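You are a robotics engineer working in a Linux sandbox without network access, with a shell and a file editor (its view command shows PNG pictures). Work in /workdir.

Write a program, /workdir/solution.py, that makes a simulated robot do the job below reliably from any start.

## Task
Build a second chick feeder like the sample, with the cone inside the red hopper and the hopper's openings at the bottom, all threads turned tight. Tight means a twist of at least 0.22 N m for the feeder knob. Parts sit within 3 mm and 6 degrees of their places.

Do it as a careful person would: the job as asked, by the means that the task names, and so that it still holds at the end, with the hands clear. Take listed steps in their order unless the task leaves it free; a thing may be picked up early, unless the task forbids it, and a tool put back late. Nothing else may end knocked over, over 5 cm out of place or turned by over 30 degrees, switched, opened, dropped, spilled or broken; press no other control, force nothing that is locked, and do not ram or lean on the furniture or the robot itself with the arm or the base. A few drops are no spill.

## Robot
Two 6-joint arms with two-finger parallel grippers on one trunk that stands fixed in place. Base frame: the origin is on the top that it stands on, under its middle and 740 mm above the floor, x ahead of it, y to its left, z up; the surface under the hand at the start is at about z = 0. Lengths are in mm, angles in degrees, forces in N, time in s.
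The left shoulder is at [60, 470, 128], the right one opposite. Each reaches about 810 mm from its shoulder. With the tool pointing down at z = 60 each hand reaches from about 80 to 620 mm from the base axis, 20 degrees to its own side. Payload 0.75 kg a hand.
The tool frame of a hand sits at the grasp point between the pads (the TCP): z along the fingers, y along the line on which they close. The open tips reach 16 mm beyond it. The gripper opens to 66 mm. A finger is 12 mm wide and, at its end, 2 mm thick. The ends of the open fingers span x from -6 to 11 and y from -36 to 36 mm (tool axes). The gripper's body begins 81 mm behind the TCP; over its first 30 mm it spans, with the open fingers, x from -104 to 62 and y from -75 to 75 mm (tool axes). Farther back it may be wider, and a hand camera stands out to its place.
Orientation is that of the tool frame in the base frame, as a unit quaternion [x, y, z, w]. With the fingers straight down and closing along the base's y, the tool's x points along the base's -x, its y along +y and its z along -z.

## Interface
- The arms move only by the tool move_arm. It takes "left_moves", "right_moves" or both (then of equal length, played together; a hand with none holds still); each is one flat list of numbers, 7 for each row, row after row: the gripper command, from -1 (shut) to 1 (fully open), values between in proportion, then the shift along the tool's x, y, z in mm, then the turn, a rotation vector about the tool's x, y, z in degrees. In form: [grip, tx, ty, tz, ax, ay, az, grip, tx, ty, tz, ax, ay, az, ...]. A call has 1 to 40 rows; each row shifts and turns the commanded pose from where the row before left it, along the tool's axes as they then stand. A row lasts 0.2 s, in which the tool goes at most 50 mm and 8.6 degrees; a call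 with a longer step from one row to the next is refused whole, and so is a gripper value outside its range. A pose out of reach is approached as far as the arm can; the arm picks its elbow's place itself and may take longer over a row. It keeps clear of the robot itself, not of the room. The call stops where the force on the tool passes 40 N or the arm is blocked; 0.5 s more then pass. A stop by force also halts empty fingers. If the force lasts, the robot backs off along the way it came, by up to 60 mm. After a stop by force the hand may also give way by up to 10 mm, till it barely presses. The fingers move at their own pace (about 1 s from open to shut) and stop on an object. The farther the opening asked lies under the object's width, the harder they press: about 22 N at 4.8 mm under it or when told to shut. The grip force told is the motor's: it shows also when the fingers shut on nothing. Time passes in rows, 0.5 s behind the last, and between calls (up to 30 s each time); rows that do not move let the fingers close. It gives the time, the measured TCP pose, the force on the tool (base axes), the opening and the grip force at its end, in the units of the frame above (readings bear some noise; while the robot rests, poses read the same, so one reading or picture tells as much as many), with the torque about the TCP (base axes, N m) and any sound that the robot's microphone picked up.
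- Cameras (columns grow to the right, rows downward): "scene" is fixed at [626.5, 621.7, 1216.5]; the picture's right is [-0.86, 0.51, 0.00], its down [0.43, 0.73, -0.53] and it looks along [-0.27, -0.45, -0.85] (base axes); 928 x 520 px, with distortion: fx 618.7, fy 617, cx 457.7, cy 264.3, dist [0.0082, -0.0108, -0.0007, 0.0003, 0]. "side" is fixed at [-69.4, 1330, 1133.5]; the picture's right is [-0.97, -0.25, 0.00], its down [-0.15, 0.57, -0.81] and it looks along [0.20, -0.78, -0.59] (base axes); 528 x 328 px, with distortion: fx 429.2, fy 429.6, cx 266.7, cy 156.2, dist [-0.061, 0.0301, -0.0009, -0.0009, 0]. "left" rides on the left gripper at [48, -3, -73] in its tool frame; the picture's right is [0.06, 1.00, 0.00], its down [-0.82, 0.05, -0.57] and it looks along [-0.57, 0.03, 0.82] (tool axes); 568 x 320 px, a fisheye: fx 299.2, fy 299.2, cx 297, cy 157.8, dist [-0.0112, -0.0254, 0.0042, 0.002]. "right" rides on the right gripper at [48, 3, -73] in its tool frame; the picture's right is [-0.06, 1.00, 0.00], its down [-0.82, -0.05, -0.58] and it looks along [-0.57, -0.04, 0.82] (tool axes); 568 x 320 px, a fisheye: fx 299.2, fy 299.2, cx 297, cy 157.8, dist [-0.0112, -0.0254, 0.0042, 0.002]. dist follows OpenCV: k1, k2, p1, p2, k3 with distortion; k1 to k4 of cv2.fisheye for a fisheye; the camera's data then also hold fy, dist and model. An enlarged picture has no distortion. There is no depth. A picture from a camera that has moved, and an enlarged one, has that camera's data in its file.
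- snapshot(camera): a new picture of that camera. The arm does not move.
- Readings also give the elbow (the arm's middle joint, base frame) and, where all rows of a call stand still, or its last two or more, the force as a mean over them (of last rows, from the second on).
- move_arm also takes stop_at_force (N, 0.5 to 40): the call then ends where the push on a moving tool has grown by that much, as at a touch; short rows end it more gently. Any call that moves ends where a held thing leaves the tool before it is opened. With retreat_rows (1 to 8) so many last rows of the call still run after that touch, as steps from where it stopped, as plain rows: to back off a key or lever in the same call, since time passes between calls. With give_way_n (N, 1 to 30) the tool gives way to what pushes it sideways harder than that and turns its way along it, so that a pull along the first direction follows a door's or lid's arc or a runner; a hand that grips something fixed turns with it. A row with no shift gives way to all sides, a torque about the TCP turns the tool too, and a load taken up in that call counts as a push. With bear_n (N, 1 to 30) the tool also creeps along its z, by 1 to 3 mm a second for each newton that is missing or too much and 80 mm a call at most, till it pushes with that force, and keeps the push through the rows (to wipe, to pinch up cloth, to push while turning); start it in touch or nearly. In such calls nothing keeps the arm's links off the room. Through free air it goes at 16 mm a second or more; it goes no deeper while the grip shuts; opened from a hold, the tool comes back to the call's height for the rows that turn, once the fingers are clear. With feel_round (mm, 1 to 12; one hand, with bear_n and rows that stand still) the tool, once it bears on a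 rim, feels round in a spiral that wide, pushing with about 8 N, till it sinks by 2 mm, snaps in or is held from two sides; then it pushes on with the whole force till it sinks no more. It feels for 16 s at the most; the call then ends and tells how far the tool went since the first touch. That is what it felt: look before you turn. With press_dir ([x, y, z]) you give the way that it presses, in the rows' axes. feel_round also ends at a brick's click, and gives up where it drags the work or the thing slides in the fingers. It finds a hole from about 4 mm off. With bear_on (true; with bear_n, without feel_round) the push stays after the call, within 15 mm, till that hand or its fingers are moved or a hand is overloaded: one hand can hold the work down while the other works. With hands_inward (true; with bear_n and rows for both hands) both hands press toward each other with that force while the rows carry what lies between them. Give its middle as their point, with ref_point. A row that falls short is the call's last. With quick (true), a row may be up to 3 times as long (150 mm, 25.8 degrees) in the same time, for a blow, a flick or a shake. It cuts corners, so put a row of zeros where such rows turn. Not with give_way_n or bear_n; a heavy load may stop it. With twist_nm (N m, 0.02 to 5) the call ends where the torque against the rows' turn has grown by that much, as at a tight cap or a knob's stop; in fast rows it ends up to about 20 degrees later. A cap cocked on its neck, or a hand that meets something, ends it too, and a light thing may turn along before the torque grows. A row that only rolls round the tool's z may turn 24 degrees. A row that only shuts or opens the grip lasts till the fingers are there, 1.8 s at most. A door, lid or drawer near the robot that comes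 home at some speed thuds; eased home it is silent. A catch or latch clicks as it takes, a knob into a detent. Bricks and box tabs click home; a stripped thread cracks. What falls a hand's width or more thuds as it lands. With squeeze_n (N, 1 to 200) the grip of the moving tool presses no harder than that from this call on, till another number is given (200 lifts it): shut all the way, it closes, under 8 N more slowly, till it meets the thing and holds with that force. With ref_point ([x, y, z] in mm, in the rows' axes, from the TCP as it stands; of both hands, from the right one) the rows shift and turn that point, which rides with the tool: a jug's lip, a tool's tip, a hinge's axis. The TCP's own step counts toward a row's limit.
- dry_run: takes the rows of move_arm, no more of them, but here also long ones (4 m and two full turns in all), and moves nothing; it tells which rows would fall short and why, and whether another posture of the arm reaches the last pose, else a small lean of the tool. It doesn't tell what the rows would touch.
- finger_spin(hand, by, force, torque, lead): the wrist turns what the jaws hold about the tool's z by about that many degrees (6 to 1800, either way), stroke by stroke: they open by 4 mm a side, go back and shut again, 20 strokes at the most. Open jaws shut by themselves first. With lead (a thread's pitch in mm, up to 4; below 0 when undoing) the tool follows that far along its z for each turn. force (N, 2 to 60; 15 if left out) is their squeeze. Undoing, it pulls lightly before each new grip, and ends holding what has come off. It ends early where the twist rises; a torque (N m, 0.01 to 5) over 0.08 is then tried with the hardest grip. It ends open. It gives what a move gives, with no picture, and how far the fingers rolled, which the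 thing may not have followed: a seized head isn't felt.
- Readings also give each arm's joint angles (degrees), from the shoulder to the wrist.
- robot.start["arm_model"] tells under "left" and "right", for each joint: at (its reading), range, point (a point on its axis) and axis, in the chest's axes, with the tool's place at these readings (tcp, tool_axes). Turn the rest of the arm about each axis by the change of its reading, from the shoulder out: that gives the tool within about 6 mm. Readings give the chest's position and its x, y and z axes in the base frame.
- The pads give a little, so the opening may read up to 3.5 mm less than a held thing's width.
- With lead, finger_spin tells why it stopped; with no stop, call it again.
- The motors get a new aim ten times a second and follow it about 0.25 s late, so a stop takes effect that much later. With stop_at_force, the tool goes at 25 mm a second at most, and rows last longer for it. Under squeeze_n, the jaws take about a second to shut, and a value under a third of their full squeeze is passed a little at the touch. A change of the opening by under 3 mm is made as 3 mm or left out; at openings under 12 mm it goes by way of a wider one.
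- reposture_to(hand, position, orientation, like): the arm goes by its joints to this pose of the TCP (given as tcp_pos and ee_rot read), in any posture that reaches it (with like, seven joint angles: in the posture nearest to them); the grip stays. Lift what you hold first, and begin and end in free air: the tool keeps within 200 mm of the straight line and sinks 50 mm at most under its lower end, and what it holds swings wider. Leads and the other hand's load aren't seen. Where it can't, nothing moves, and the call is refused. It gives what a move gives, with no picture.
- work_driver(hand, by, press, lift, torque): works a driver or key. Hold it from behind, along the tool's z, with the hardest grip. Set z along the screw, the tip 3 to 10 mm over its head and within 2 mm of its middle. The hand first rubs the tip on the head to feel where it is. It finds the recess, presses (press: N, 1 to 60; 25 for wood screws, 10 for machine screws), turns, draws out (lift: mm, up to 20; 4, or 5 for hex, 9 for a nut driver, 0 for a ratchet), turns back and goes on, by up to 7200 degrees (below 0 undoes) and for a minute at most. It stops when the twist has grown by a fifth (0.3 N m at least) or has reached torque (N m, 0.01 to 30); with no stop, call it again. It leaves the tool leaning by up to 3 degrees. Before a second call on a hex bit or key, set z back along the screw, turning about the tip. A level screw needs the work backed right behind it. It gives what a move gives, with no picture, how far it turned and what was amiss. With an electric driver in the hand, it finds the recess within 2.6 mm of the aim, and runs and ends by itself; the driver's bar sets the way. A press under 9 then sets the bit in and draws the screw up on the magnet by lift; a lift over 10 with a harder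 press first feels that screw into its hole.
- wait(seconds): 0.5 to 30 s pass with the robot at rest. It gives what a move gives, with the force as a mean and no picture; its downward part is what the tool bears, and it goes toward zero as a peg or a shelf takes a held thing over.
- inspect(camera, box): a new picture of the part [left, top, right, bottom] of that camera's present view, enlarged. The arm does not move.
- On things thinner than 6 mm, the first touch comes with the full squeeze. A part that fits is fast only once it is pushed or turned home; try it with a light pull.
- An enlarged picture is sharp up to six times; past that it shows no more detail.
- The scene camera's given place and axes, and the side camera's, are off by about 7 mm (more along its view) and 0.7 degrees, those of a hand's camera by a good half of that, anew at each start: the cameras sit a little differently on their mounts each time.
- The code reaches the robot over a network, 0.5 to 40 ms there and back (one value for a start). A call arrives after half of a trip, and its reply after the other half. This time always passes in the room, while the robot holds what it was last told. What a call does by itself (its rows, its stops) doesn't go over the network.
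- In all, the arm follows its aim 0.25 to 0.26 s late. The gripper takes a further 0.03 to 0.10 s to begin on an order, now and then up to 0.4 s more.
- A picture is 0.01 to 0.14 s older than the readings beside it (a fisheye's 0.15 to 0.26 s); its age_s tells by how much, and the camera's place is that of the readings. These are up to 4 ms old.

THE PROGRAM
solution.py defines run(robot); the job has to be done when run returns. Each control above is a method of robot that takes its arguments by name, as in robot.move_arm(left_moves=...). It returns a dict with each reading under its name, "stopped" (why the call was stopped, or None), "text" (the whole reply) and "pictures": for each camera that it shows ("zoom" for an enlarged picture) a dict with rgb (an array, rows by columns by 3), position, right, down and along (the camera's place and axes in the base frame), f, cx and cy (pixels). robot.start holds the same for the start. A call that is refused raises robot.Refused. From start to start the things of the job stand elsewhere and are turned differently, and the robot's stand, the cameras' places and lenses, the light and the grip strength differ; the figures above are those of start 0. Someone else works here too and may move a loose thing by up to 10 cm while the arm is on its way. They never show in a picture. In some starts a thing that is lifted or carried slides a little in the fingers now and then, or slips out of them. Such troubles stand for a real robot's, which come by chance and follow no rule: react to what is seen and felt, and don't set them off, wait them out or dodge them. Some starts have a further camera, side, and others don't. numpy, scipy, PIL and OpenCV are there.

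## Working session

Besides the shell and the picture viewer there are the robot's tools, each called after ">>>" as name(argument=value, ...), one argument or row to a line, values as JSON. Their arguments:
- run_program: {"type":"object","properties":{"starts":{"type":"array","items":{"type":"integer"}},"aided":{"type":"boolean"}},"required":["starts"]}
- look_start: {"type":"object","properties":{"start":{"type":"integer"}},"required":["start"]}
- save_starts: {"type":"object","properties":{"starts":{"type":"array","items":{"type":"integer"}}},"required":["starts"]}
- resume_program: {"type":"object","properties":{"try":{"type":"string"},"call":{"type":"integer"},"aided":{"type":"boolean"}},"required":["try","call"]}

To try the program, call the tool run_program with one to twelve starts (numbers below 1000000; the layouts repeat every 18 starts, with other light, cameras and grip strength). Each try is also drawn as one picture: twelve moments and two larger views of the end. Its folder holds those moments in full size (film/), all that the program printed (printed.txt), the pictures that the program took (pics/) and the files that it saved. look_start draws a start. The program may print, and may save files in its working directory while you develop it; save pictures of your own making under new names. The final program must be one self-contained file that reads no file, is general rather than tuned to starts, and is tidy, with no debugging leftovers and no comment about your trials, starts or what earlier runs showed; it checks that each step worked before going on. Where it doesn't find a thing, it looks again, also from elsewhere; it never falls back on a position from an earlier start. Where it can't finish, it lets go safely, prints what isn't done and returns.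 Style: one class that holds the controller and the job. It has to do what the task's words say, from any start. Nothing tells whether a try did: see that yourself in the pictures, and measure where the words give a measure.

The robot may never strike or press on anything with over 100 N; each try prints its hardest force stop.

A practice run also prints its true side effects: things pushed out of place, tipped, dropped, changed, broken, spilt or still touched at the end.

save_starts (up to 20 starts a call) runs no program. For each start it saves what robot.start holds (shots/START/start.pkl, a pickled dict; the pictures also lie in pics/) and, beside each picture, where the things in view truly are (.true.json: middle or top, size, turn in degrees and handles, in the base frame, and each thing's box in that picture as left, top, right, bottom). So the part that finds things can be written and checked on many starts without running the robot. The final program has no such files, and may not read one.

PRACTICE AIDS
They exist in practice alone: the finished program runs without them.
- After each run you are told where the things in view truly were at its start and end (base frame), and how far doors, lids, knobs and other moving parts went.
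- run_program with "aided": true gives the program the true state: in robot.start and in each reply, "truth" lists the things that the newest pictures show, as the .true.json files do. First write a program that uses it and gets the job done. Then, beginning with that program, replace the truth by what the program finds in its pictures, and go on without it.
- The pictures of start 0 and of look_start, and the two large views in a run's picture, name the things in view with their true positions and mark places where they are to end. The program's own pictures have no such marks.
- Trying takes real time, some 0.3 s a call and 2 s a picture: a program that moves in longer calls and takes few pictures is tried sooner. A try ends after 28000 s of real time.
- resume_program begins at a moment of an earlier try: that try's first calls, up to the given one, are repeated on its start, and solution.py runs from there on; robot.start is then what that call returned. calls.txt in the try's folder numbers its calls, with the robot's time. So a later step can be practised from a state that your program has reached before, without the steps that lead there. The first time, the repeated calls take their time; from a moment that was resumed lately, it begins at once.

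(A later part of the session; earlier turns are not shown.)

View /workdir/v/m.png

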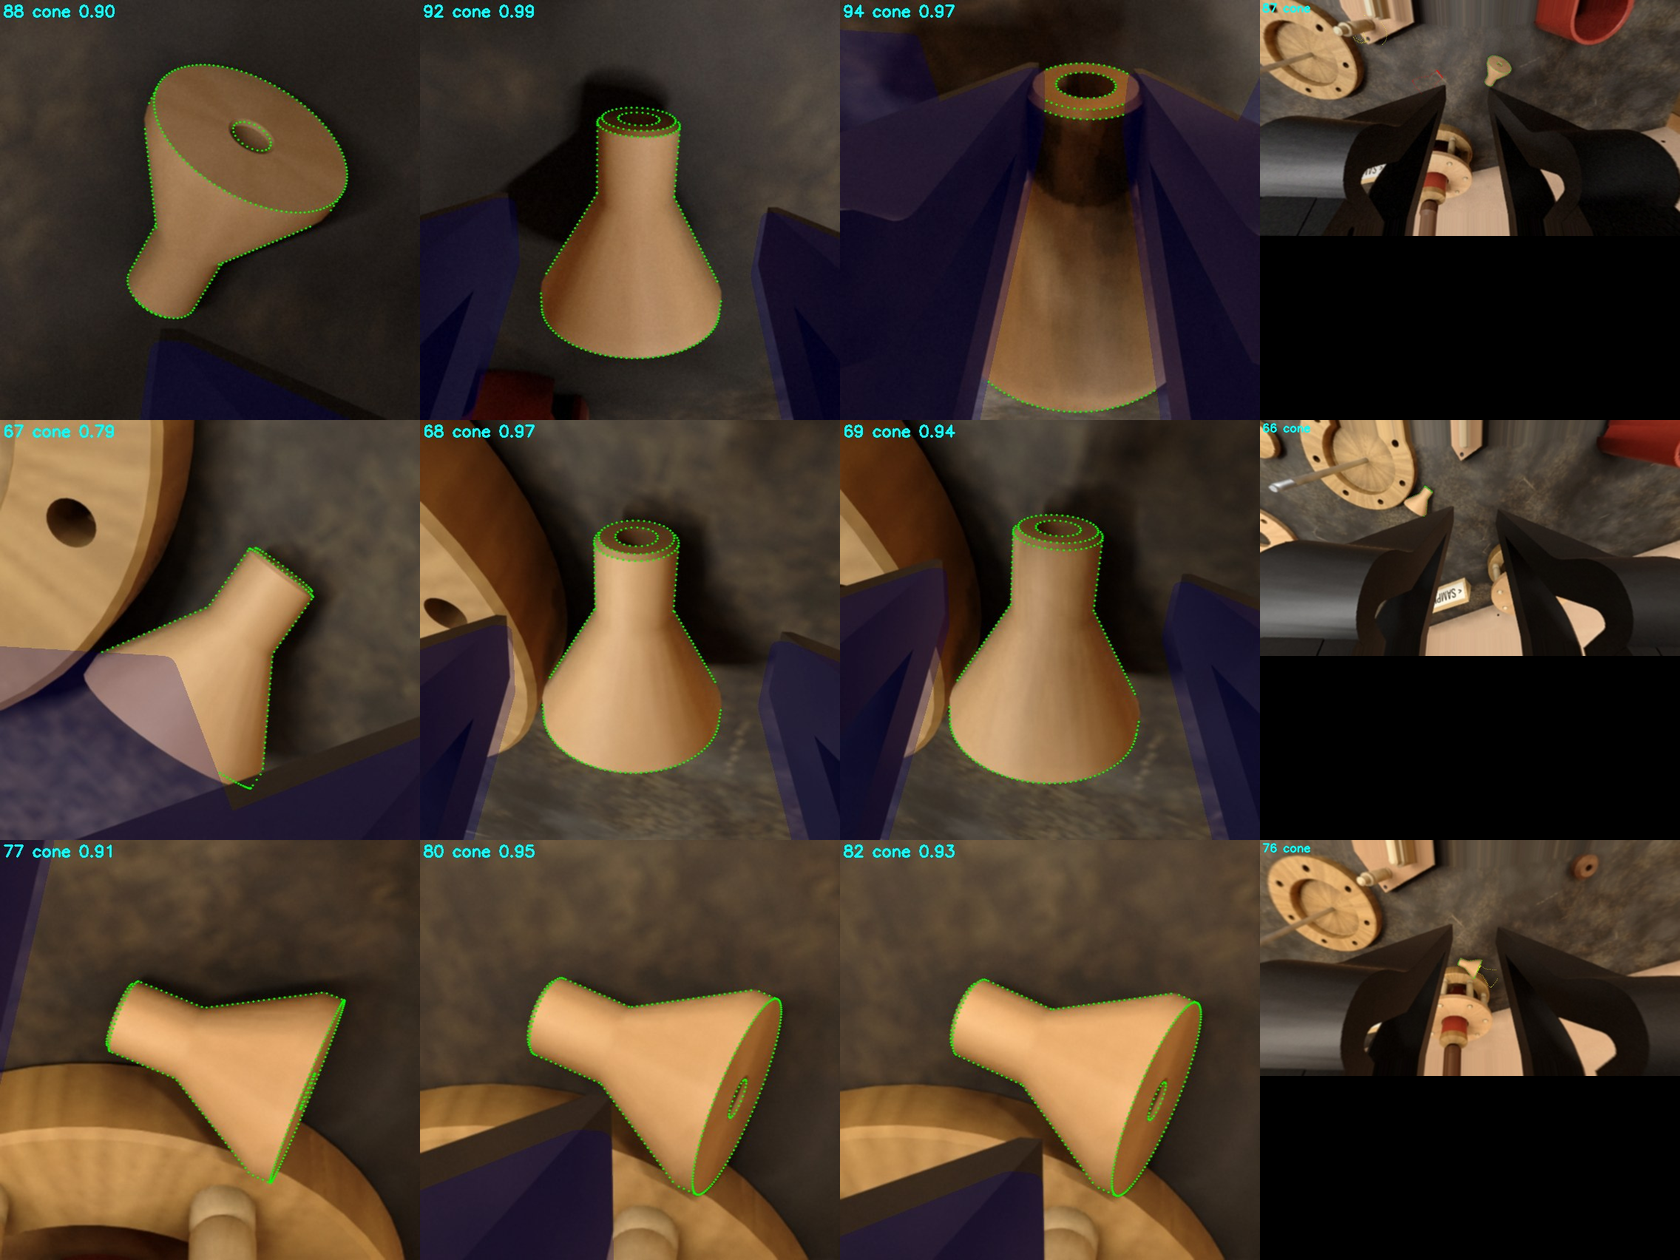

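```bash
cd /workdir && wc -l src/*.py && cat src/a_head.py src/b_vision.py
```

```text
  249 src/a_head.py
  428 src/b_vision.py
  267 src/c_motion.py
  299 src/d_look.py
  213 src/e_handle.py
  394 src/z_job.py
 1850 total
"""Builds a chick feeder: cone, guard bars, guard ring, hopper tube, lid and knob onto the dish.

Lengths are in mm and angles in degrees. A pose is a 4 x 4 matrix. A part's frame sits at the
middle of its foot, with z along its axis.
"""
from types import SimpleNamespace

import cv2
import numpy as np
from scipy.optimize import least_squares
from scipy.spatial.transform import Rotation

HANDS = ("left", "right")
OTHER = {"left": "right", "right": "left"}
INWARD = {"left": -1, "right": 1}

# Arm. Joints: azimuth, rise of the upper arm, bend of the elbow, and three of the wrist.
UPPER_ARM, FOREARM, WRIST_TO_TCP = 306.0, 300.0, 200.0
WRIST_TO_TOOL = np.array([[0.0, 0, 1], [0, 1, 0], [-1, 0, 0]])
JOINT_LOW = np.array([-110, 12, 14, -110, 18, -168])
JOINT_HIGH = np.array([110, 150, 160, 110, 122, 168])
JOINT_PLAY = np.array([0.12, 0.75, 0.45, 0.08, 0.18, 0.2])
OPEN, FINGERTIP = 66.0, 16.0
SAFE_HEIGHT, ROD_TOP = 200.0, 165.0
DOWN = np.array([0.0, 0, -1])

# Parts. A profile lists (radius, height) from the foot over the outside to the top; rims are the
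# profile's corners that show as edges, and sockets give the height and radius of the bars' holes.
SOCKET_STEP = 360 / 7
SOCKETS = 69 * np.array([[np.cos(a), np.sin(a)] for a in np.radians(np.arange(7) * SOCKET_STEP)])
RACK_SLOTS = np.array([(28, y) for y in (-75, -25, 25, 75)] + [(-28, y) for y in (-50, 0, 50)])
RACK_HALF, RACK_TOP, RACK_FOOT = np.array([50.0, 100.0]), 20.0, 4.0


def solid(profile, rims, colour="wood", sockets=None):
    profile = np.array(profile, float)
    return SimpleNamespace(profile=profile, rims=rims, colour=colour, sockets=sockets,
                           radius=profile[:, 0].max(), height=profile[:, 1].max())


SOLIDS = {
    "dish": solid([(0, 0), (83, 0), (85, 2), (85, 25.8), (83, 27.8), (55, 27.8), (54, 11), (4, 11),
                   (4, 164), (3, 165), (0, 165)], [2, 3, 4, 5, 6, 9], sockets=(27.8, 5.2)),
    "bar": solid([(0, 0), (2.5, 0), (5, 2.5), (5, 16), (8, 16), (8, 23), (7, 24), (8, 25), (8, 69),
                  (7, 70), (8, 71), (8, 78), (5, 78), (5, 91.5), (2.5, 94), (0, 94)],
                 [1, 2, 4, 10, 11, 12, 13, 14]),
    "cone": solid([(4.5, 0), (23, 0), (23, 5), (9, 30), (9, 47), (8, 48), (4.5, 48), (4.5, 0)],
                  [1, 4, 5, 6]),
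    "ring": solid([(29.5, 0), (83.7, 0), (85, 1.3), (85, 10.4), (83.7, 11.7), (31, 11.7),
                   (29.5, 10.2), (29.5, 0)], [0, 2, 3, 4, 5, 6], sockets=(11.7, 5.9)),
    "tube": solid([(24.8, 0), (28, 0), (28, 125), (24.8, 125), (24.8, 0)], [2, 3], "red"),
    "lid": solid([(4.5, 0), (23, 0), (23, 7), (29, 7), (29, 17), (9, 23), (4.5, 23), (4.5, 0)],
                 [3, 4, 6]),
    "knob": solid([(0, 14), (4, 14), (4, 0), (12, 0), (12, 3), (17, 9.5), (17, 24), (12, 31), (0, 31)],
                  [5, 6, 7], "brown"),
    "slot": solid([(0, 0), (9, 0), (9, RACK_TOP - 0.5), (0, RACK_TOP - 0.5)], None),
}
SEAT = {"cone": 10.5, "bar": 12.0, "ring": 90.0, "tube": 10.5, "lid": 128.5, "knob": 151.0}
LYING_LEAN = {"bar": 90, "cone": 108, "tube": 90, "lid": 90, "knob": 90}
ENTRY = {"cone": 165.0, "bar": 28.0, "ring": 106.0, "tube": 102.0, "lid": 165.0, "knob": 165.0}

# How each part is taken: its width between the fingers, their opening on the way in, the height of
# the pinch over the part's foot, its offsets from the axis, and the tool's tilts, best first.
PINCH = 9.0
GRIPS = {
    "dish": SimpleNamespace(width=8, opening=40, height=128, asides=(0,), tilts=(0, 15, 30, 45)),
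    "bar": SimpleNamespace(width=16, opening=32, height=62, asides=(0,), tilts=(0, 12, 24, 34)),
    "cone": SimpleNamespace(width=18, opening=40, height=40, asides=(0,), tilts=(45, 35, 0, 15)),
    "ring": SimpleNamespace(width=55.5, opening=OPEN, height=12.5, asides=(57.3, -57.3), tilts=(30, 40, 50)),
    "tube": SimpleNamespace(width=56, opening=OPEN, height=108, asides=(0,), tilts=(0, 15, 30, 45)),
    "lid": SimpleNamespace(width=58, opening=OPEN, height=13, asides=(0,), tilts=(0, 15, 30, 45)),
    "knob": SimpleNamespace(width=34, opening=54, height=17, asides=(0,), tilts=(0,)),
}

# The tool's tilt to the axis of a lying part and its lean aside: to stand the part up, and to move it.
SLANTS = [(side * tilt, 0) for tilt in (45, 35, 55, 62, 20) for side in (1, -1)]
ACROSS = [(side * tilt, lean) for lean in (0, 18, -18) for tilt in (90, 70, 110) for side in (1, -1)]
FROM_BENEATH = [(side * 135, lean) for lean in range(0, 360, 30) for side in (1, -1)]

ORDER = ["cone"] + ["bar"] * 7 + ["ring", "tube", "lid", "knob"]
PATIENCE = 8  # setbacks at one step after which the job is given up; four of a kind end it too

# How far a thing may be from where it is expected: along x, y and z, and about them.
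ON_TABLE, ANYHOW = (25, 25, 1.2, 0.4, 0.4, 6), (10, 10, 12, 12, 12, 12)

# Twists in N m as the wrist reads them, its own friction included; the knob needs 0.22 without it.
SEATED_TWIST, LEAST_TWIST, FULL_TWIST = 0.09, 0.34, 0.41


class Setback(Exception):
    """A step that didn't work out."""


# ---------------------------------------------------------------------------------- geometry

def frame(rotation=np.eye(3), position=(0, 0, 0)):
    pose = np.eye(4)
    pose[:3, :3], pose[:3, 3] = rotation, position
    return pose


def euler(axes, angles):
    return Rotation.from_euler(axes, angles, degrees=True).as_matrix()


def rotation_of(vector):
    return Rotation.from_rotvec(vector, degrees=True).as_matrix()


def vector_of(rotation):
    return Rotation.from_matrix(rotation[:3, :3]).as_rotvec(degrees=True)


def upright(x=0.0, y=0.0, z=0.0, yaw=0.0):
    return frame(euler("z", yaw), (x, y, z))


def moved(pose, shift):
    return frame(pose[:3, :3], pose[:3, 3] + shift)


def invert(pose):
    return frame(pose[:3, :3].T, -pose[:3, :3].T @ pose[:3, 3])


def carry(pose, points):
    return np.asarray(points, float) @ pose[:3, :3].T + pose[:3, 3]


def toward(heading):
    return euler("z", heading)[:, 0]


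def turned_about(pose, point, turn):
    return frame(rotation_of(turn), point) @ moved(pose, -np.asarray(point))


def turned_to(pose, way):
    """The pose turned about its own z till its x is nearest to that direction."""
    side = np.cross(pose[:3, 2], way)
    side = side / length(side)
    return frame(np.c_[np.cross(side, pose[:3, 2]), side, pose[:3, 2]], pose[:3, 3])


def end_over_end(name):
    return frame(euler("y", 180), (0, 0, SOLIDS[name].height))


def yaw_of(pose):
    return np.degrees(np.arctan2(pose[1, 0], pose[0, 0]))


def lean_of(pose):
    return np.degrees(np.arccos(np.clip(pose[2, 2], -1, 1)))


def wrap(angle, period=360.0):
    return (angle + period / 2) % period - period / 2


def length(vector):
    return np.linalg.norm(vector, axis=-1)


def pointing(yaw, tilt):
    """Tool axes: the fingers point down, swung by tilt toward the heading yaw, and close level."""
    return euler("ZY", [yaw, -tilt]) @ np.diag([-1.0, 1, -1])


def between(start, goal, share):
    turn = vector_of(start[:3, :3].T @ goal[:3, :3])
    return frame(start[:3, :3] @ rotation_of(turn * share),
                 start[:3, 3] + share * (goal[:3, 3] - start[:3, 3]))


def forward(shoulder, joints):
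    azimuth, rise, bend = joints[:3]
    forearm = euler("ZY", [azimuth, bend - rise])
    tool = forearm @ euler("XYX", joints[3:]) @ WRIST_TO_TOOL
    wrist = shoulder + UPPER_ARM * euler("ZY", [azimuth, -rise])[:, 0] + FOREARM * forearm[:, 0]
    return frame(tool, wrist + WRIST_TO_TCP * tool[:, 2])


def backward(shoulder, pose):
    x, y, z = pose[:3, 3] - WRIST_TO_TCP * pose[:3, 2] - shoulder
    cosine = (x * x + y * y + z * z - UPPER_ARM**2 - FOREARM**2) / (2 * UPPER_ARM * FOREARM)
    bend = np.arccos(np.clip(cosine, -1, 1))
    rise = (np.arctan2(z, np.hypot(x, y))
            + np.arctan2(FOREARM * np.sin(bend), UPPER_ARM + FOREARM * np.cos(bend)))
    arm = np.degrees([np.arctan2(y, x), rise, bend])
    wrist = euler("ZY", [arm[0], arm[2] - arm[1]]).T @ pose[:3, :3] @ WRIST_TO_TOOL.T
    return np.r_[arm, Rotation.from_matrix(wrist).as_euler("XYX", degrees=True)]


def box_points(low, high, step):
    axes = [np.linspace(a, b, int((b - a) / step) + 2) for a, b in zip(low, high)]
    return np.stack(np.meshgrid(*axes), -1).reshape(-1, 3)


HAND_BODY = np.vstack([box_points((-36, -75, -115), (34, 75, -81), 14),
                       box_points((-34, -34, -225), (34, 34, -130), 24),
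                       box_points((36, -12, -86), (62, 12, -62), 12),
                       box_points((-104, -26, -165), (-50, 26, -97), 18)])


def finger_points(opening):
    """Points on the surface of both fingers, in the tool frame."""
    points = []
    for up in (0, 5, 10, 16, 22, 29, 36, 43, 50, 58, 68, 80, 92):
        ahead, behind = min(5 + 0.37 * up, 29), 5 + 0.2 * up if up < 48 else 30
        for x in np.linspace(-ahead, behind, 3 + up // 16):
            for y in (0.1 * min(up, 60), min(1.5 + 0.44 * up, 29)):
                points += [(x, side * (opening / 2 + y), FINGERTIP - up) for side in (1, -1)]
    return np.array(points)


def solid_points(name):
    """Points on the surface of a part, in its own frame."""
    profile = SOLIDS[name].profile
    rings = np.vstack([np.linspace(a, b, int(length(b - a) / 15) + 1, endpoint=False)
                       for a, b in zip(profile[:-1], profile[1:])])
    points = []
    for radius, z in rings:
        angles = np.linspace(0, 2 * np.pi, int(radius / 2) + 4, endpoint=False)
        points.append(np.c_[radius * np.cos(angles), radius * np.sin(angles), z + 0 * angles])
    return np.vstack(points)


def columns_of(name, pose):
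    """Upright cylinders (x, y, radius, bottom, top) that enclose a thing."""
    part, (x, y, z) = SOLIDS[name], pose[:3, 3]
    if lean_of(pose) > 12:
        centres = carry(pose, [(0, 0, h) for h in np.linspace(0, part.height, 6)])
        return [(a, b, part.radius, c - part.radius, c + part.radius) for a, b, c in centres]
    steps = {"dish": [(85, 0, 28), (4, 28, 165)], "bar": [(8, 0, 78), (5, 78, 94)],
             "cone": [(23, 0, 14), (18, 14, 23), (13, 23, 30), (9, 30, 48)]}
    return [(x, y, radius, z + low, z + high)
            for radius, low, high in steps.get(name, [(part.radius, 0, part.height)])]


def clearance(points, columns):
    """The least distance from the points to the columns."""
    x, y, radius, bottom, top = np.array(columns).T
    aside = np.hypot(points[:, :1] - x, points[:, 1:2] - y) - radius
    above = np.maximum(points[:, 2:] - top, bottom - points[:, 2:])
    outside = np.hypot(np.maximum(aside, 0), np.maximum(above, 0))
    return np.where(outside > 0, outside, np.maximum(aside, above)).min()


# ------------------------------------------------------------------------------------ vision

MARGIN = 54


def model_of(pieces, lines=()):
    """A rigid group of parts, each (name, pose in the group), and of straight edges."""
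    tops = [carry(pose, (0, 0, SOLIDS[name].height if name != "dish" else 56)) for name, pose in pieces]
    feet = [pose[:3, 3] for _, pose in pieces]
    middle = np.mean(tops + feet if pieces else np.reshape(lines, (-1, 3)), axis=0)
    return SimpleNamespace(pieces=list(pieces), lines=list(lines), middle=middle)


def part_model(name):
    return model_of([(name, np.eye(4))])


def rack_model(slots):
    corners = [(*(RACK_HALF * sign), RACK_TOP) for sign in ((1, 1), (1, -1), (-1, -1), (-1, 1))]
    pieces = [("bar", upright(x, y, RACK_FOOT)) for x, y in slots] + [("slot", upright(x, y)) for x, y in RACK_SLOTS]
    return model_of(pieces, zip(corners, corners[1:] + corners[:1]))


def feeder_model():
    stack = [(name, upright(z=SEAT[name])) for name in ("ring", "tube", "lid", "knob")]
    return model_of([("dish", np.eye(4))] + stack)


def finger_model(opening):
    edge = np.array([(13.8, 21.2, -29), (5, 1.3, 16), (5, -0.2, 16), (-5, -0.2, 16), (-21.5, 4.4, -29)])
    sides = [(edge + (0, opening / 2, 0)) * (1, side, 1) for side in (1, -1)]
    return model_of([], [(side[i], side[i + 1]) for side in sides for i in (0, 2, 3)])


def distort(lens, rays):
    """Pixels of a raw picture for rays given as (x / z, y / z)."""
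    matrix = np.array([[lens["f"], 0, lens["cx"]], [0, lens.get("fy", lens["f"]), lens["cy"]], [0, 0, 1]])
    terms = np.array(lens.get("dist", np.zeros(5)), float)
    rays = np.asarray(rays, float).reshape(-1, 2)
    if lens.get("model") == "fisheye":
        return cv2.fisheye.distortPoints(rays[None], matrix, terms)[0]
    return cv2.projectPoints(np.c_[rays, np.ones(len(rays))], np.zeros(3), np.zeros(3), matrix, terms)[0][:, 0]


def camera_of(picture):
    axes = np.array([picture["right"], picture["down"], picture["along"]]).T
    return frame(Rotation.from_matrix(axes).as_matrix(), picture["position"])


def view_of(picture, camera):
    """A picture without distortion, with the camera's pose and a mask of what not to trust."""
    rgb, focal, centre = picture["rgb"], picture["f"], np.array([picture["cx"], picture["cy"]])
    blind = np.zeros(rgb.shape[:2], np.uint8)
    if np.any(picture.get("dist", 0)):
        size = np.array(rgb.shape[1::-1]) * (1.4 if picture.get("model") == "fisheye" else 1.0)
        columns, rows = size.astype(int)
        centre = size / 2
        grid = np.stack(np.meshgrid(np.arange(columns), np.arange(rows)), -1)
        source = distort(picture, (grid - centre) / focal).reshape(rows, columns, 2).astype(np.float32)
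        blind = ((source < 1) | (source > np.array(rgb.shape[1::-1]) - 2)).any(2).astype(np.uint8)
        rgb = cv2.remap(rgb, source, None, cv2.INTER_CUBIC, borderMode=cv2.BORDER_REPLICATE)
    image = cv2.GaussianBlur(rgb.astype(np.float32) / 255, (0, 0), 0.8)
    return SimpleNamespace(image=image, camera=camera, focal=focal, centre=centre, blind=blind,
                           screens=[], slopes={}, tints={})


def altered(view, **changes):
    return SimpleNamespace(**{**vars(view), **changes})


def project(view, points):
    local = (points - view.camera[:3, 3]) @ view.camera[:3, :3]
    return view.centre + view.focal * local[..., :2] / np.maximum(local[..., 2:], 1)


def depth_in(view, point):
    return max((point - view.camera[:3, 3]) @ view.camera[:3, 2], 30)


def blot_out(view, points):
    """Masks the convex outline of the points."""
    ahead = (points - view.camera[:3, 3]) @ view.camera[:3, 2] > 8
    if ahead.sum() > 2:
        hull = cv2.convexHull(np.clip(project(view, points[ahead]), -8000, 8000).astype(np.int32))
        cv2.fillConvexPoly(view.blind, hull, 1)
        cv2.polylines(view.blind, [hull], True, 1, 2 * int(view.focal / 120) + 3)


def in_sight(view, pixels):
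    rows, columns = view.blind.shape
    inside = (pixels > 3).all(-1) & (pixels < (columns - 4, rows - 4)).all(-1)
    inside[inside] = view.blind[pixels[inside][:, 1].astype(int), pixels[inside][:, 0].astype(int)] == 0
    return inside


def screened(profile, points, eye, margin=0.6):
< truncated lines 354-416 >
...ack(points), np.vstack(tangents)
    for name, pose in model.pieces + list(screens):
        back = invert(pose)
        seen = ~screened(SOLIDS[name].profile, carry(back, points), carry(back, eye))
        points, tangents = points[seen], tangents[seen]
    return points, tangents


def visible_edges(view, model, pose, spacing=7):
    back = invert(pose)
    step = spacing * depth_in(view, carry(pose, model.middle)) / view.focal
    screens = [(name, back @ place) for name, place in view.screens]
    return edge_points(model, carry(back, view.camera[:3, 3]), step, screens)


def trace(view, pose, points, tangents):
    """Pixels and unit directions of those edge points that are in sight."""
    pixels = project(view, carry(pose, points))
    ways = project(view, carry(pose, points + 0.05 * tangents)) - pixels
    seen = in_sight(view, pixels)
    return points[seen], pixels[seen], ways[seen] / (length(ways[seen])[:, None] + 1e-9)


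def edges_across(view, pixels, ways, reach):
    """Offsets and strengths (0 to 1) of the picture's edges on short lines across the given ones."""
    normals = np.c_[-ways[:, 1], ways[:, 0]]
    steps = np.arange(-reach - 2, reach + 3, dtype=np.float32)
    colours = 0
    for along in (-2, 0, 2):
        spots = ((pixels + along * ways)[:, None] + steps[:, None] * normals[:, None]).astype(np.float32)
        colours = colours + cv2.remap(view.image, spots, None, cv2.INTER_LINEAR,
                                      borderMode=cv2.BORDER_REPLICATE) / 3
    change = length(colours[:, 2:] - colours[:, :-2]) / 2
    before, here, after = change[:, :-2], change[:, 1:-1], change[:, 2:]
    offsets = steps[2:-2] + np.clip(0.5 * (before - after) / np.minimum(before - 2 * here + after, -1e-9), -0.5, 0.5)
    contrast = here / (2 * np.sqrt(colours[:, 2:-2].mean(2) + 0.01))
    strengths = np.where((here >= before) & (here > after), np.clip((contrast - 0.008) / 0.024, 0, 1), 0)
    return normals, offsets, strengths


def align(view, model, edges, pose, prior, doubt, reaches):
    """Draws the model's edges onto the picture's, held to the prior pose as firmly as doubt says."""
    stiffness = 1 / np.r_[doubt[:3], np.radians(doubt[3:])]**2
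    axes, eye = view.camera[:3, :3], view.camera[:3, 3]
    for reach in reaches:
        points, pixels, ways = trace(view, pose, *edges)
        if len(points) < max(12, 0.15 * len(edges[0])):
            return SimpleNamespace(pose=pose, score=0.0, spread=None)
        normals, offsets, strengths = edges_across(view, pixels, ways, reach)
        rows = np.arange(len(points))
        for scale in (reach / 2, reach / 3, max(reach / 5, 0.7)):
            places, middle = carry(pose, points), carry(pose, model.middle)
            misses = offsets - ((project(view, places) - pixels) * normals).sum(1)[:, None]
            weights = strengths / (1 + (misses / scale)**2)**2
            best = weights.argmax(1)
            misses, weights = misses[rows, best], weights[rows, best] * 0.25 / scale**2
            local = (places - eye) @ axes
            slopes = np.c_[normals, -(normals * local[:, :2]).sum(1) / local[:, 2]]
            slopes = slopes * (view.focal / local[:, 2:]) @ axes.T
            jacobian = np.c_[slopes, np.cross(places - middle, slopes)]
            pull = np.r_[carry(prior, model.middle) - middle,
                         np.radians(vector_of(prior[:3, :3] @ pose[:3, :3].T))]
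            firmness = (jacobian * weights[:, None]).T @ jacobian + np.diag(stiffness)
            step = np.linalg.solve(firmness, jacobian.T @ (weights * misses) + pull * stiffness)
            pose = nudged(pose, model.middle, step)
    good = (np.abs(misses) < max(1.3, 0.3 * view.focal / depth_in(view, middle))) * np.minimum(3 * strengths[rows, best], 1)
    return SimpleNamespace(pose=pose, score=good.mean(), spread=np.linalg.inv(firmness) * len(points))


def nudged(pose, middle, step):
    axes = Rotation.from_rotvec(step[3:]).as_matrix() @ pose[:3, :3]
    return frame(axes, carry(pose, middle) + step[:3] - axes @ middle)


def slopes_of(view, shrink):
    """The gradients, across and down, of the picture at a reduced size; zero where it is masked."""
    if shrink not in view.slopes:
        image, blind = (cv2.resize(layer, None, fx=1 / shrink, fy=1 / shrink, interpolation=cv2.INTER_AREA)
                        for layer in (np.sqrt(view.image + 0.004), view.blind))
        view.slopes[shrink] = [np.pad(cv2.Sobel(image, cv2.CV_32F, *order) / 8 * (blind == 0)[..., None],
                                      [(MARGIN, MARGIN)] * 2 + [(0, 0)]) for order in ((1, 0), (0, 1))]
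    return view.slopes[shrink]


def best_shifts(view, model, pose, span, level, spacing=10):
    """(votes, pose) for the two shifts, by up to span across the view or along the table, that match best."""
    middle = carry(pose, model.middle)
    depth = depth_in(view, middle)
    _, pixels, ways = trace(view, pose, *visible_edges(view, model, pose, spacing))
    shrink = max(1, int(span * view.focal / depth / 25))
    cells = int(span * view.focal / depth / shrink) + 1
    across, down = slopes_of(view, shrink)
    votes = np.zeros((2 * cells + 1,) * 2)
    for (x, y), (c, s) in zip(np.round((pixels + 0.5) / shrink - 0.5).astype(int) + MARGIN, ways):
        window = np.s_[y - cells:y + cells + 1, x - cells:x + cells + 1]
        a, b = across[window], down[window]
        votes += np.clip(length(b * c - a * s) - length(a * c + b * s), -0.02, 0.04)
    peaks = np.argwhere(votes == cv2.dilate(votes, np.ones((5, 5))))
    shifts = []
    for y, x in sorted(peaks, key=lambda peak: -votes[tuple(peak)])[:2]:
        place = middle + view.camera[:3, :2] @ (x - cells, y - cells) * shrink * depth / view.focal
        ray = place - view.camera[:3, 3]
        if level and ray[2] < -0.25 * length(ray):
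            place = place + ray * (middle[2] - place[2]) / ray[2]
        shifts.append((votes[y, x] / (len(pixels) + 10), moved(pose, place - middle)))
    return shifts


def fit(view, model, guess, doubt, span=0.0, turns=(0,)):
    """The model's pose in the view, with the share of its edges that the picture bears out."""
    doubt = np.array(doubt, float)
    results = []
    shifts = best_shifts(view, model, guess, span, doubt[2] < 4) if span else []
    for start in [guess] + [pose for _, pose in shifts]:
        for turn in turns:
            prior, pose = guess @ upright(yaw=turn), start @ upright(yaw=turn)
            results.append((align(view, model, visible_edges(view, model, pose), pose, prior, doubt,
                                  (24, 16, 10, 6, 4, 3)), prior))
    best, prior = max(results, key=lambda result: result[0].score)
    if best.spread is None:
        return best
    edges = visible_edges(view, model, best.pose)
    best = align(view, model, edges, best.pose, prior, doubt, (5, 3, 3))
    random, idle = np.random.default_rng(0), 0
    while idle < 8 and best.spread is not None:
        step = np.linalg.cholesky(best.spread) @ random.normal(size=6) * random.uniform(0.5, 2)
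        trial = align(view, model, edges, nudged(best.pose, model.middle, step), prior, doubt, (8, 5, 3, 3))
        idle = 0 if trial.score > best.score + 0.02 else idle + 1
        best = max(best, trial, key=lambda result: result.score)
    return best


def best_fit(view, model, guesses, *options):
    return max((fit(view, model, guess, *options) for guess in guesses), key=lambda result: result.score)


def silhouette(model, eye, gap):
    """Pairs of points in the model's frame that the eye sees on the model and just beside it."""
    if model.lines:
        rim = np.vstack([np.linspace(a, b, 9)[1:-1] for a, b in model.lines]) * (1, 1, 0)
        outward = np.sign(rim) * (np.abs(rim) > np.r_[RACK_HALF - 0.1, 1])
        return rim - 7 * outward + (0, 0, RACK_TOP), rim + 20 * outward + (0, 0, RACK_TOP / 2)

    def covered(points):
        behind = points + 3 * (points - eye)
        return np.any([screened(SOLIDS[name].profile, carry(invert(pose), behind), carry(invert(pose), eye))
                       for name, pose in model.pieces], axis=0)

    points, tangents = edge_points(model, eye, max(SOLIDS[name].radius for name, _ in model.pieces) / 4.5)
    normals = np.cross(tangents, points - eye)
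    normals *= gap / length(normals)[:, None]
    on, beside = np.vstack([points + normals, points - normals]), np.vstack([points - normals, points + normals])
    border = covered(on) & ~covered(beside)
    on, beside = on[border], beside[border]
    core = (0.25 * on + 0.75 * model.middle)[::2]
    return np.vstack([on, core[covered(core)]]), np.vstack([beside, beside[::2][covered(core)]])


def tint_of(view, colour):
    """A map on which a part of that colour stands about 1 or more above the table."""
    if colour not in view.tints:
        image = view.image + 0.02
        redness = cv2.GaussianBlur(np.log(image[..., 0] / image[..., 1]), (0, 0), 0.8)
        view.tints = {"wood": np.log(image.sum(2)) / 0.45, "red": redness / 0.5, "brown": redness / 0.2}
    return view.tints[colour]


def contrast(view, tint, on, beside, least_seen=0.8):
    """How well pairs of points, along the last but one axis, show a part against the table."""
    pixels = project(view, np.stack([on, beside]))
    seen = in_sight(view, pixels).all(0)
    x, y = np.moveaxis(np.where(seen[..., None], pixels + 0.5, 0).astype(int), -1, 0)
    steps = np.clip(tint[y[0], x[0]] - tint[y[1], x[1]], -0.5, 1)
    return (steps * seen).sum(-1) / np.maximum(seen.sum(-1), least_seen * max(seen.shape[-1], 1))


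def stands_out(view, model, pose, colour, least_seen=0.8):
    on, beside = silhouette(model, carry(invert(pose), view.camera[:3, 3]), 2.5)
    return contrast(view, tint_of(view, colour), carry(pose, on), carry(pose, beside), least_seen)


def spot(view, model, colour, places):
    """The likeliest poses, best first, for the model standing upright at one of the places."""
    tint, eye = tint_of(view, colour), view.camera[:3, 3]
    places = places[in_sight(view, project(view, places + model.middle * (0, 0, 1)))]
    toward = eye - places
    bands = (length(toward[:, :2]) / 50).astype(int)
    gap = 8 if model.lines else 1.5 + max(SOLIDS[name].radius for name, _ in model.pieces) / 14
    found = []
    for band in np.unique(bands):
        here = places[bands == band]
        pairs = np.stack(silhouette(model, np.array([50 * band + 25, 0, eye[2]]), gap))
        facing = np.arctan2(eye[1] - here[:, 1], eye[0] - here[:, 0])
        for yaws in [a + 0 * facing for a in np.radians(range(0, 180, 8))] if model.lines else [facing]:
            axes = Rotation.from_euler("z", yaws[:, None]).as_matrix().transpose(0, 2, 1)
            kept = np.arange(len(here))
            for stride, least in ((pairs.shape[1] // 7 + 1, 0.3), (1, 0.5)):
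                scores = contrast(view, tint, *(pairs[:, None, ::stride] @ axes[kept] + here[kept, None]))
                kept, scores = kept[scores > least], scores[scores > least]
            found += [(score, *here[i, :2], np.degrees(yaws[i])) for score, i in zip(scores, kept)]
    poses = []
    for score, x, y, yaw in sorted(found, reverse=True):
        if all(length(pose[:2, 3] - (x, y)) > 10 * gap for _, pose in poses):
            poses.append((score, upright(x, y, 0, yaw)))
    return poses[:3]


def resting_poses(name):
    """The ways in which a part may rest with its middle over the origin: standing, lying, upside down."""
    model, poses = part_model(name), [np.eye(4)]
    if name in LYING_LEAN:
        sweep = 180 if name in ("bar", "tube") else 360
        for yaw in np.arange(24) * sweep / 24:
            pose = frame(euler("ZY", [yaw, LYING_LEAN[name]])) @ frame(position=-model.middle)
            poses.append(moved(pose, (0, 0, -carry(pose, solid_points(name))[:, 2].min())))
    return poses + [end_over_end(name)] * (name in ("lid", "knob"))


def notches(view, pose):
    """The share of the tube's wall, on the side that is in view, which is cut away at its foot."""
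    eye, radius = carry(invert(pose), view.camera[:3, 3]), SOLIDS["tube"].radius
    angles = np.arctan2(eye[1], eye[0]) + np.radians(np.linspace(-70, 70, 57))
    pixels = project(view, np.stack([carry(pose, np.c_[radius * np.cos(angles), radius * np.sin(angles), z + 0 * angles])
                                     for z in (4, 16)]))
    seen = in_sight(view, pixels).all(0)
    x, y = np.moveaxis(pixels[:, seen].astype(int), -1, 0)
    end, wall = np.log(view.image[y, x, 0] + 0.02)
    return (np.abs(end - wall) > 0.4).sum() / len(angles)


def share_in_sight(view, model, pose):
    """How much of the model's outline is neither hidden nor masked nor outside the picture."""
    whole = visible_edges(altered(view, screens=[]), model, pose)[0]
    return len(trace(view, pose, *visible_edges(view, model, pose))[0]) / max(len(whole), 1)


def patches(view, name):
    """Places on the table where the picture has a patch of the part's colour and of about its size."""
    part, eye = SOLIDS[name], view.camera[:3, 3]
    tint = tint_of(view, part.colour)
    tint = np.where(view.blind, 0, tint - np.percentile(tint[view.blind == 0], 30))
    levels = np.clip(80 + 40 * tint, 0, 255).astype(np.uint8)
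    marked = cv2.subtract(levels, cv2.medianBlur(levels, 121)) > 32
    marked = cv2.morphologyEx(marked.astype(np.uint8), cv2.MORPH_OPEN, np.ones((5, 5)))
    _, _, stats, centres = cv2.connectedComponentsWithStats(marked)
    rays = np.c_[(centres[1:] - view.centre) / view.focal, np.ones(len(centres) - 1)] @ view.camera[:3, :3].T
    depths = (part.radius - eye[2]) / np.minimum(rays[:, 2], -0.01)
    sizes = stats[1:, cv2.CC_STAT_AREA] * (depths / view.focal)**2 / (2 * part.radius * part.height)
    return ((eye + depths[:, None] * rays) * (1, 1, 0))[(sizes > 0.15) & (sizes < 2.5)]


def spot_anyhow(view, name, places, is_possible):
    """The likeliest poses, best first, for a part that stands or lies within about 50 mm of one of the places."""
    model, rests = part_model(name), resting_poses(name)

    def likeliest(scored, count, apart):
        poses = []
        for _, pose in sorted(scored, key=lambda entry: -entry[0])[:150]:
            alike = any(length(carry(pose, model.middle) - carry(other, model.middle)) < 20
                        and pose[:3, 2] @ other[:3, 2] >= np.cos(np.radians(apart)) for other in poses)
            if len(poses) < count and not alike and is_possible(view, name, pose):
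                poses.append(pose)
        return poses

    shifts = [shift for place in places for rest in rests
              for shift in best_shifts(view, model, moved(rest, place), 55, True, 6)]
    results = [fit(view, model, guess, ANYHOW) for guess in likeliest(shifts, min(3 * len(places), 12), 25)]
    return likeliest([(found.score + 0.5 * stands_out(view, model, found.pose, SOLIDS[name].colour), found.pose)
                      for found in results if found.score > 0.6], 3, 180)
```

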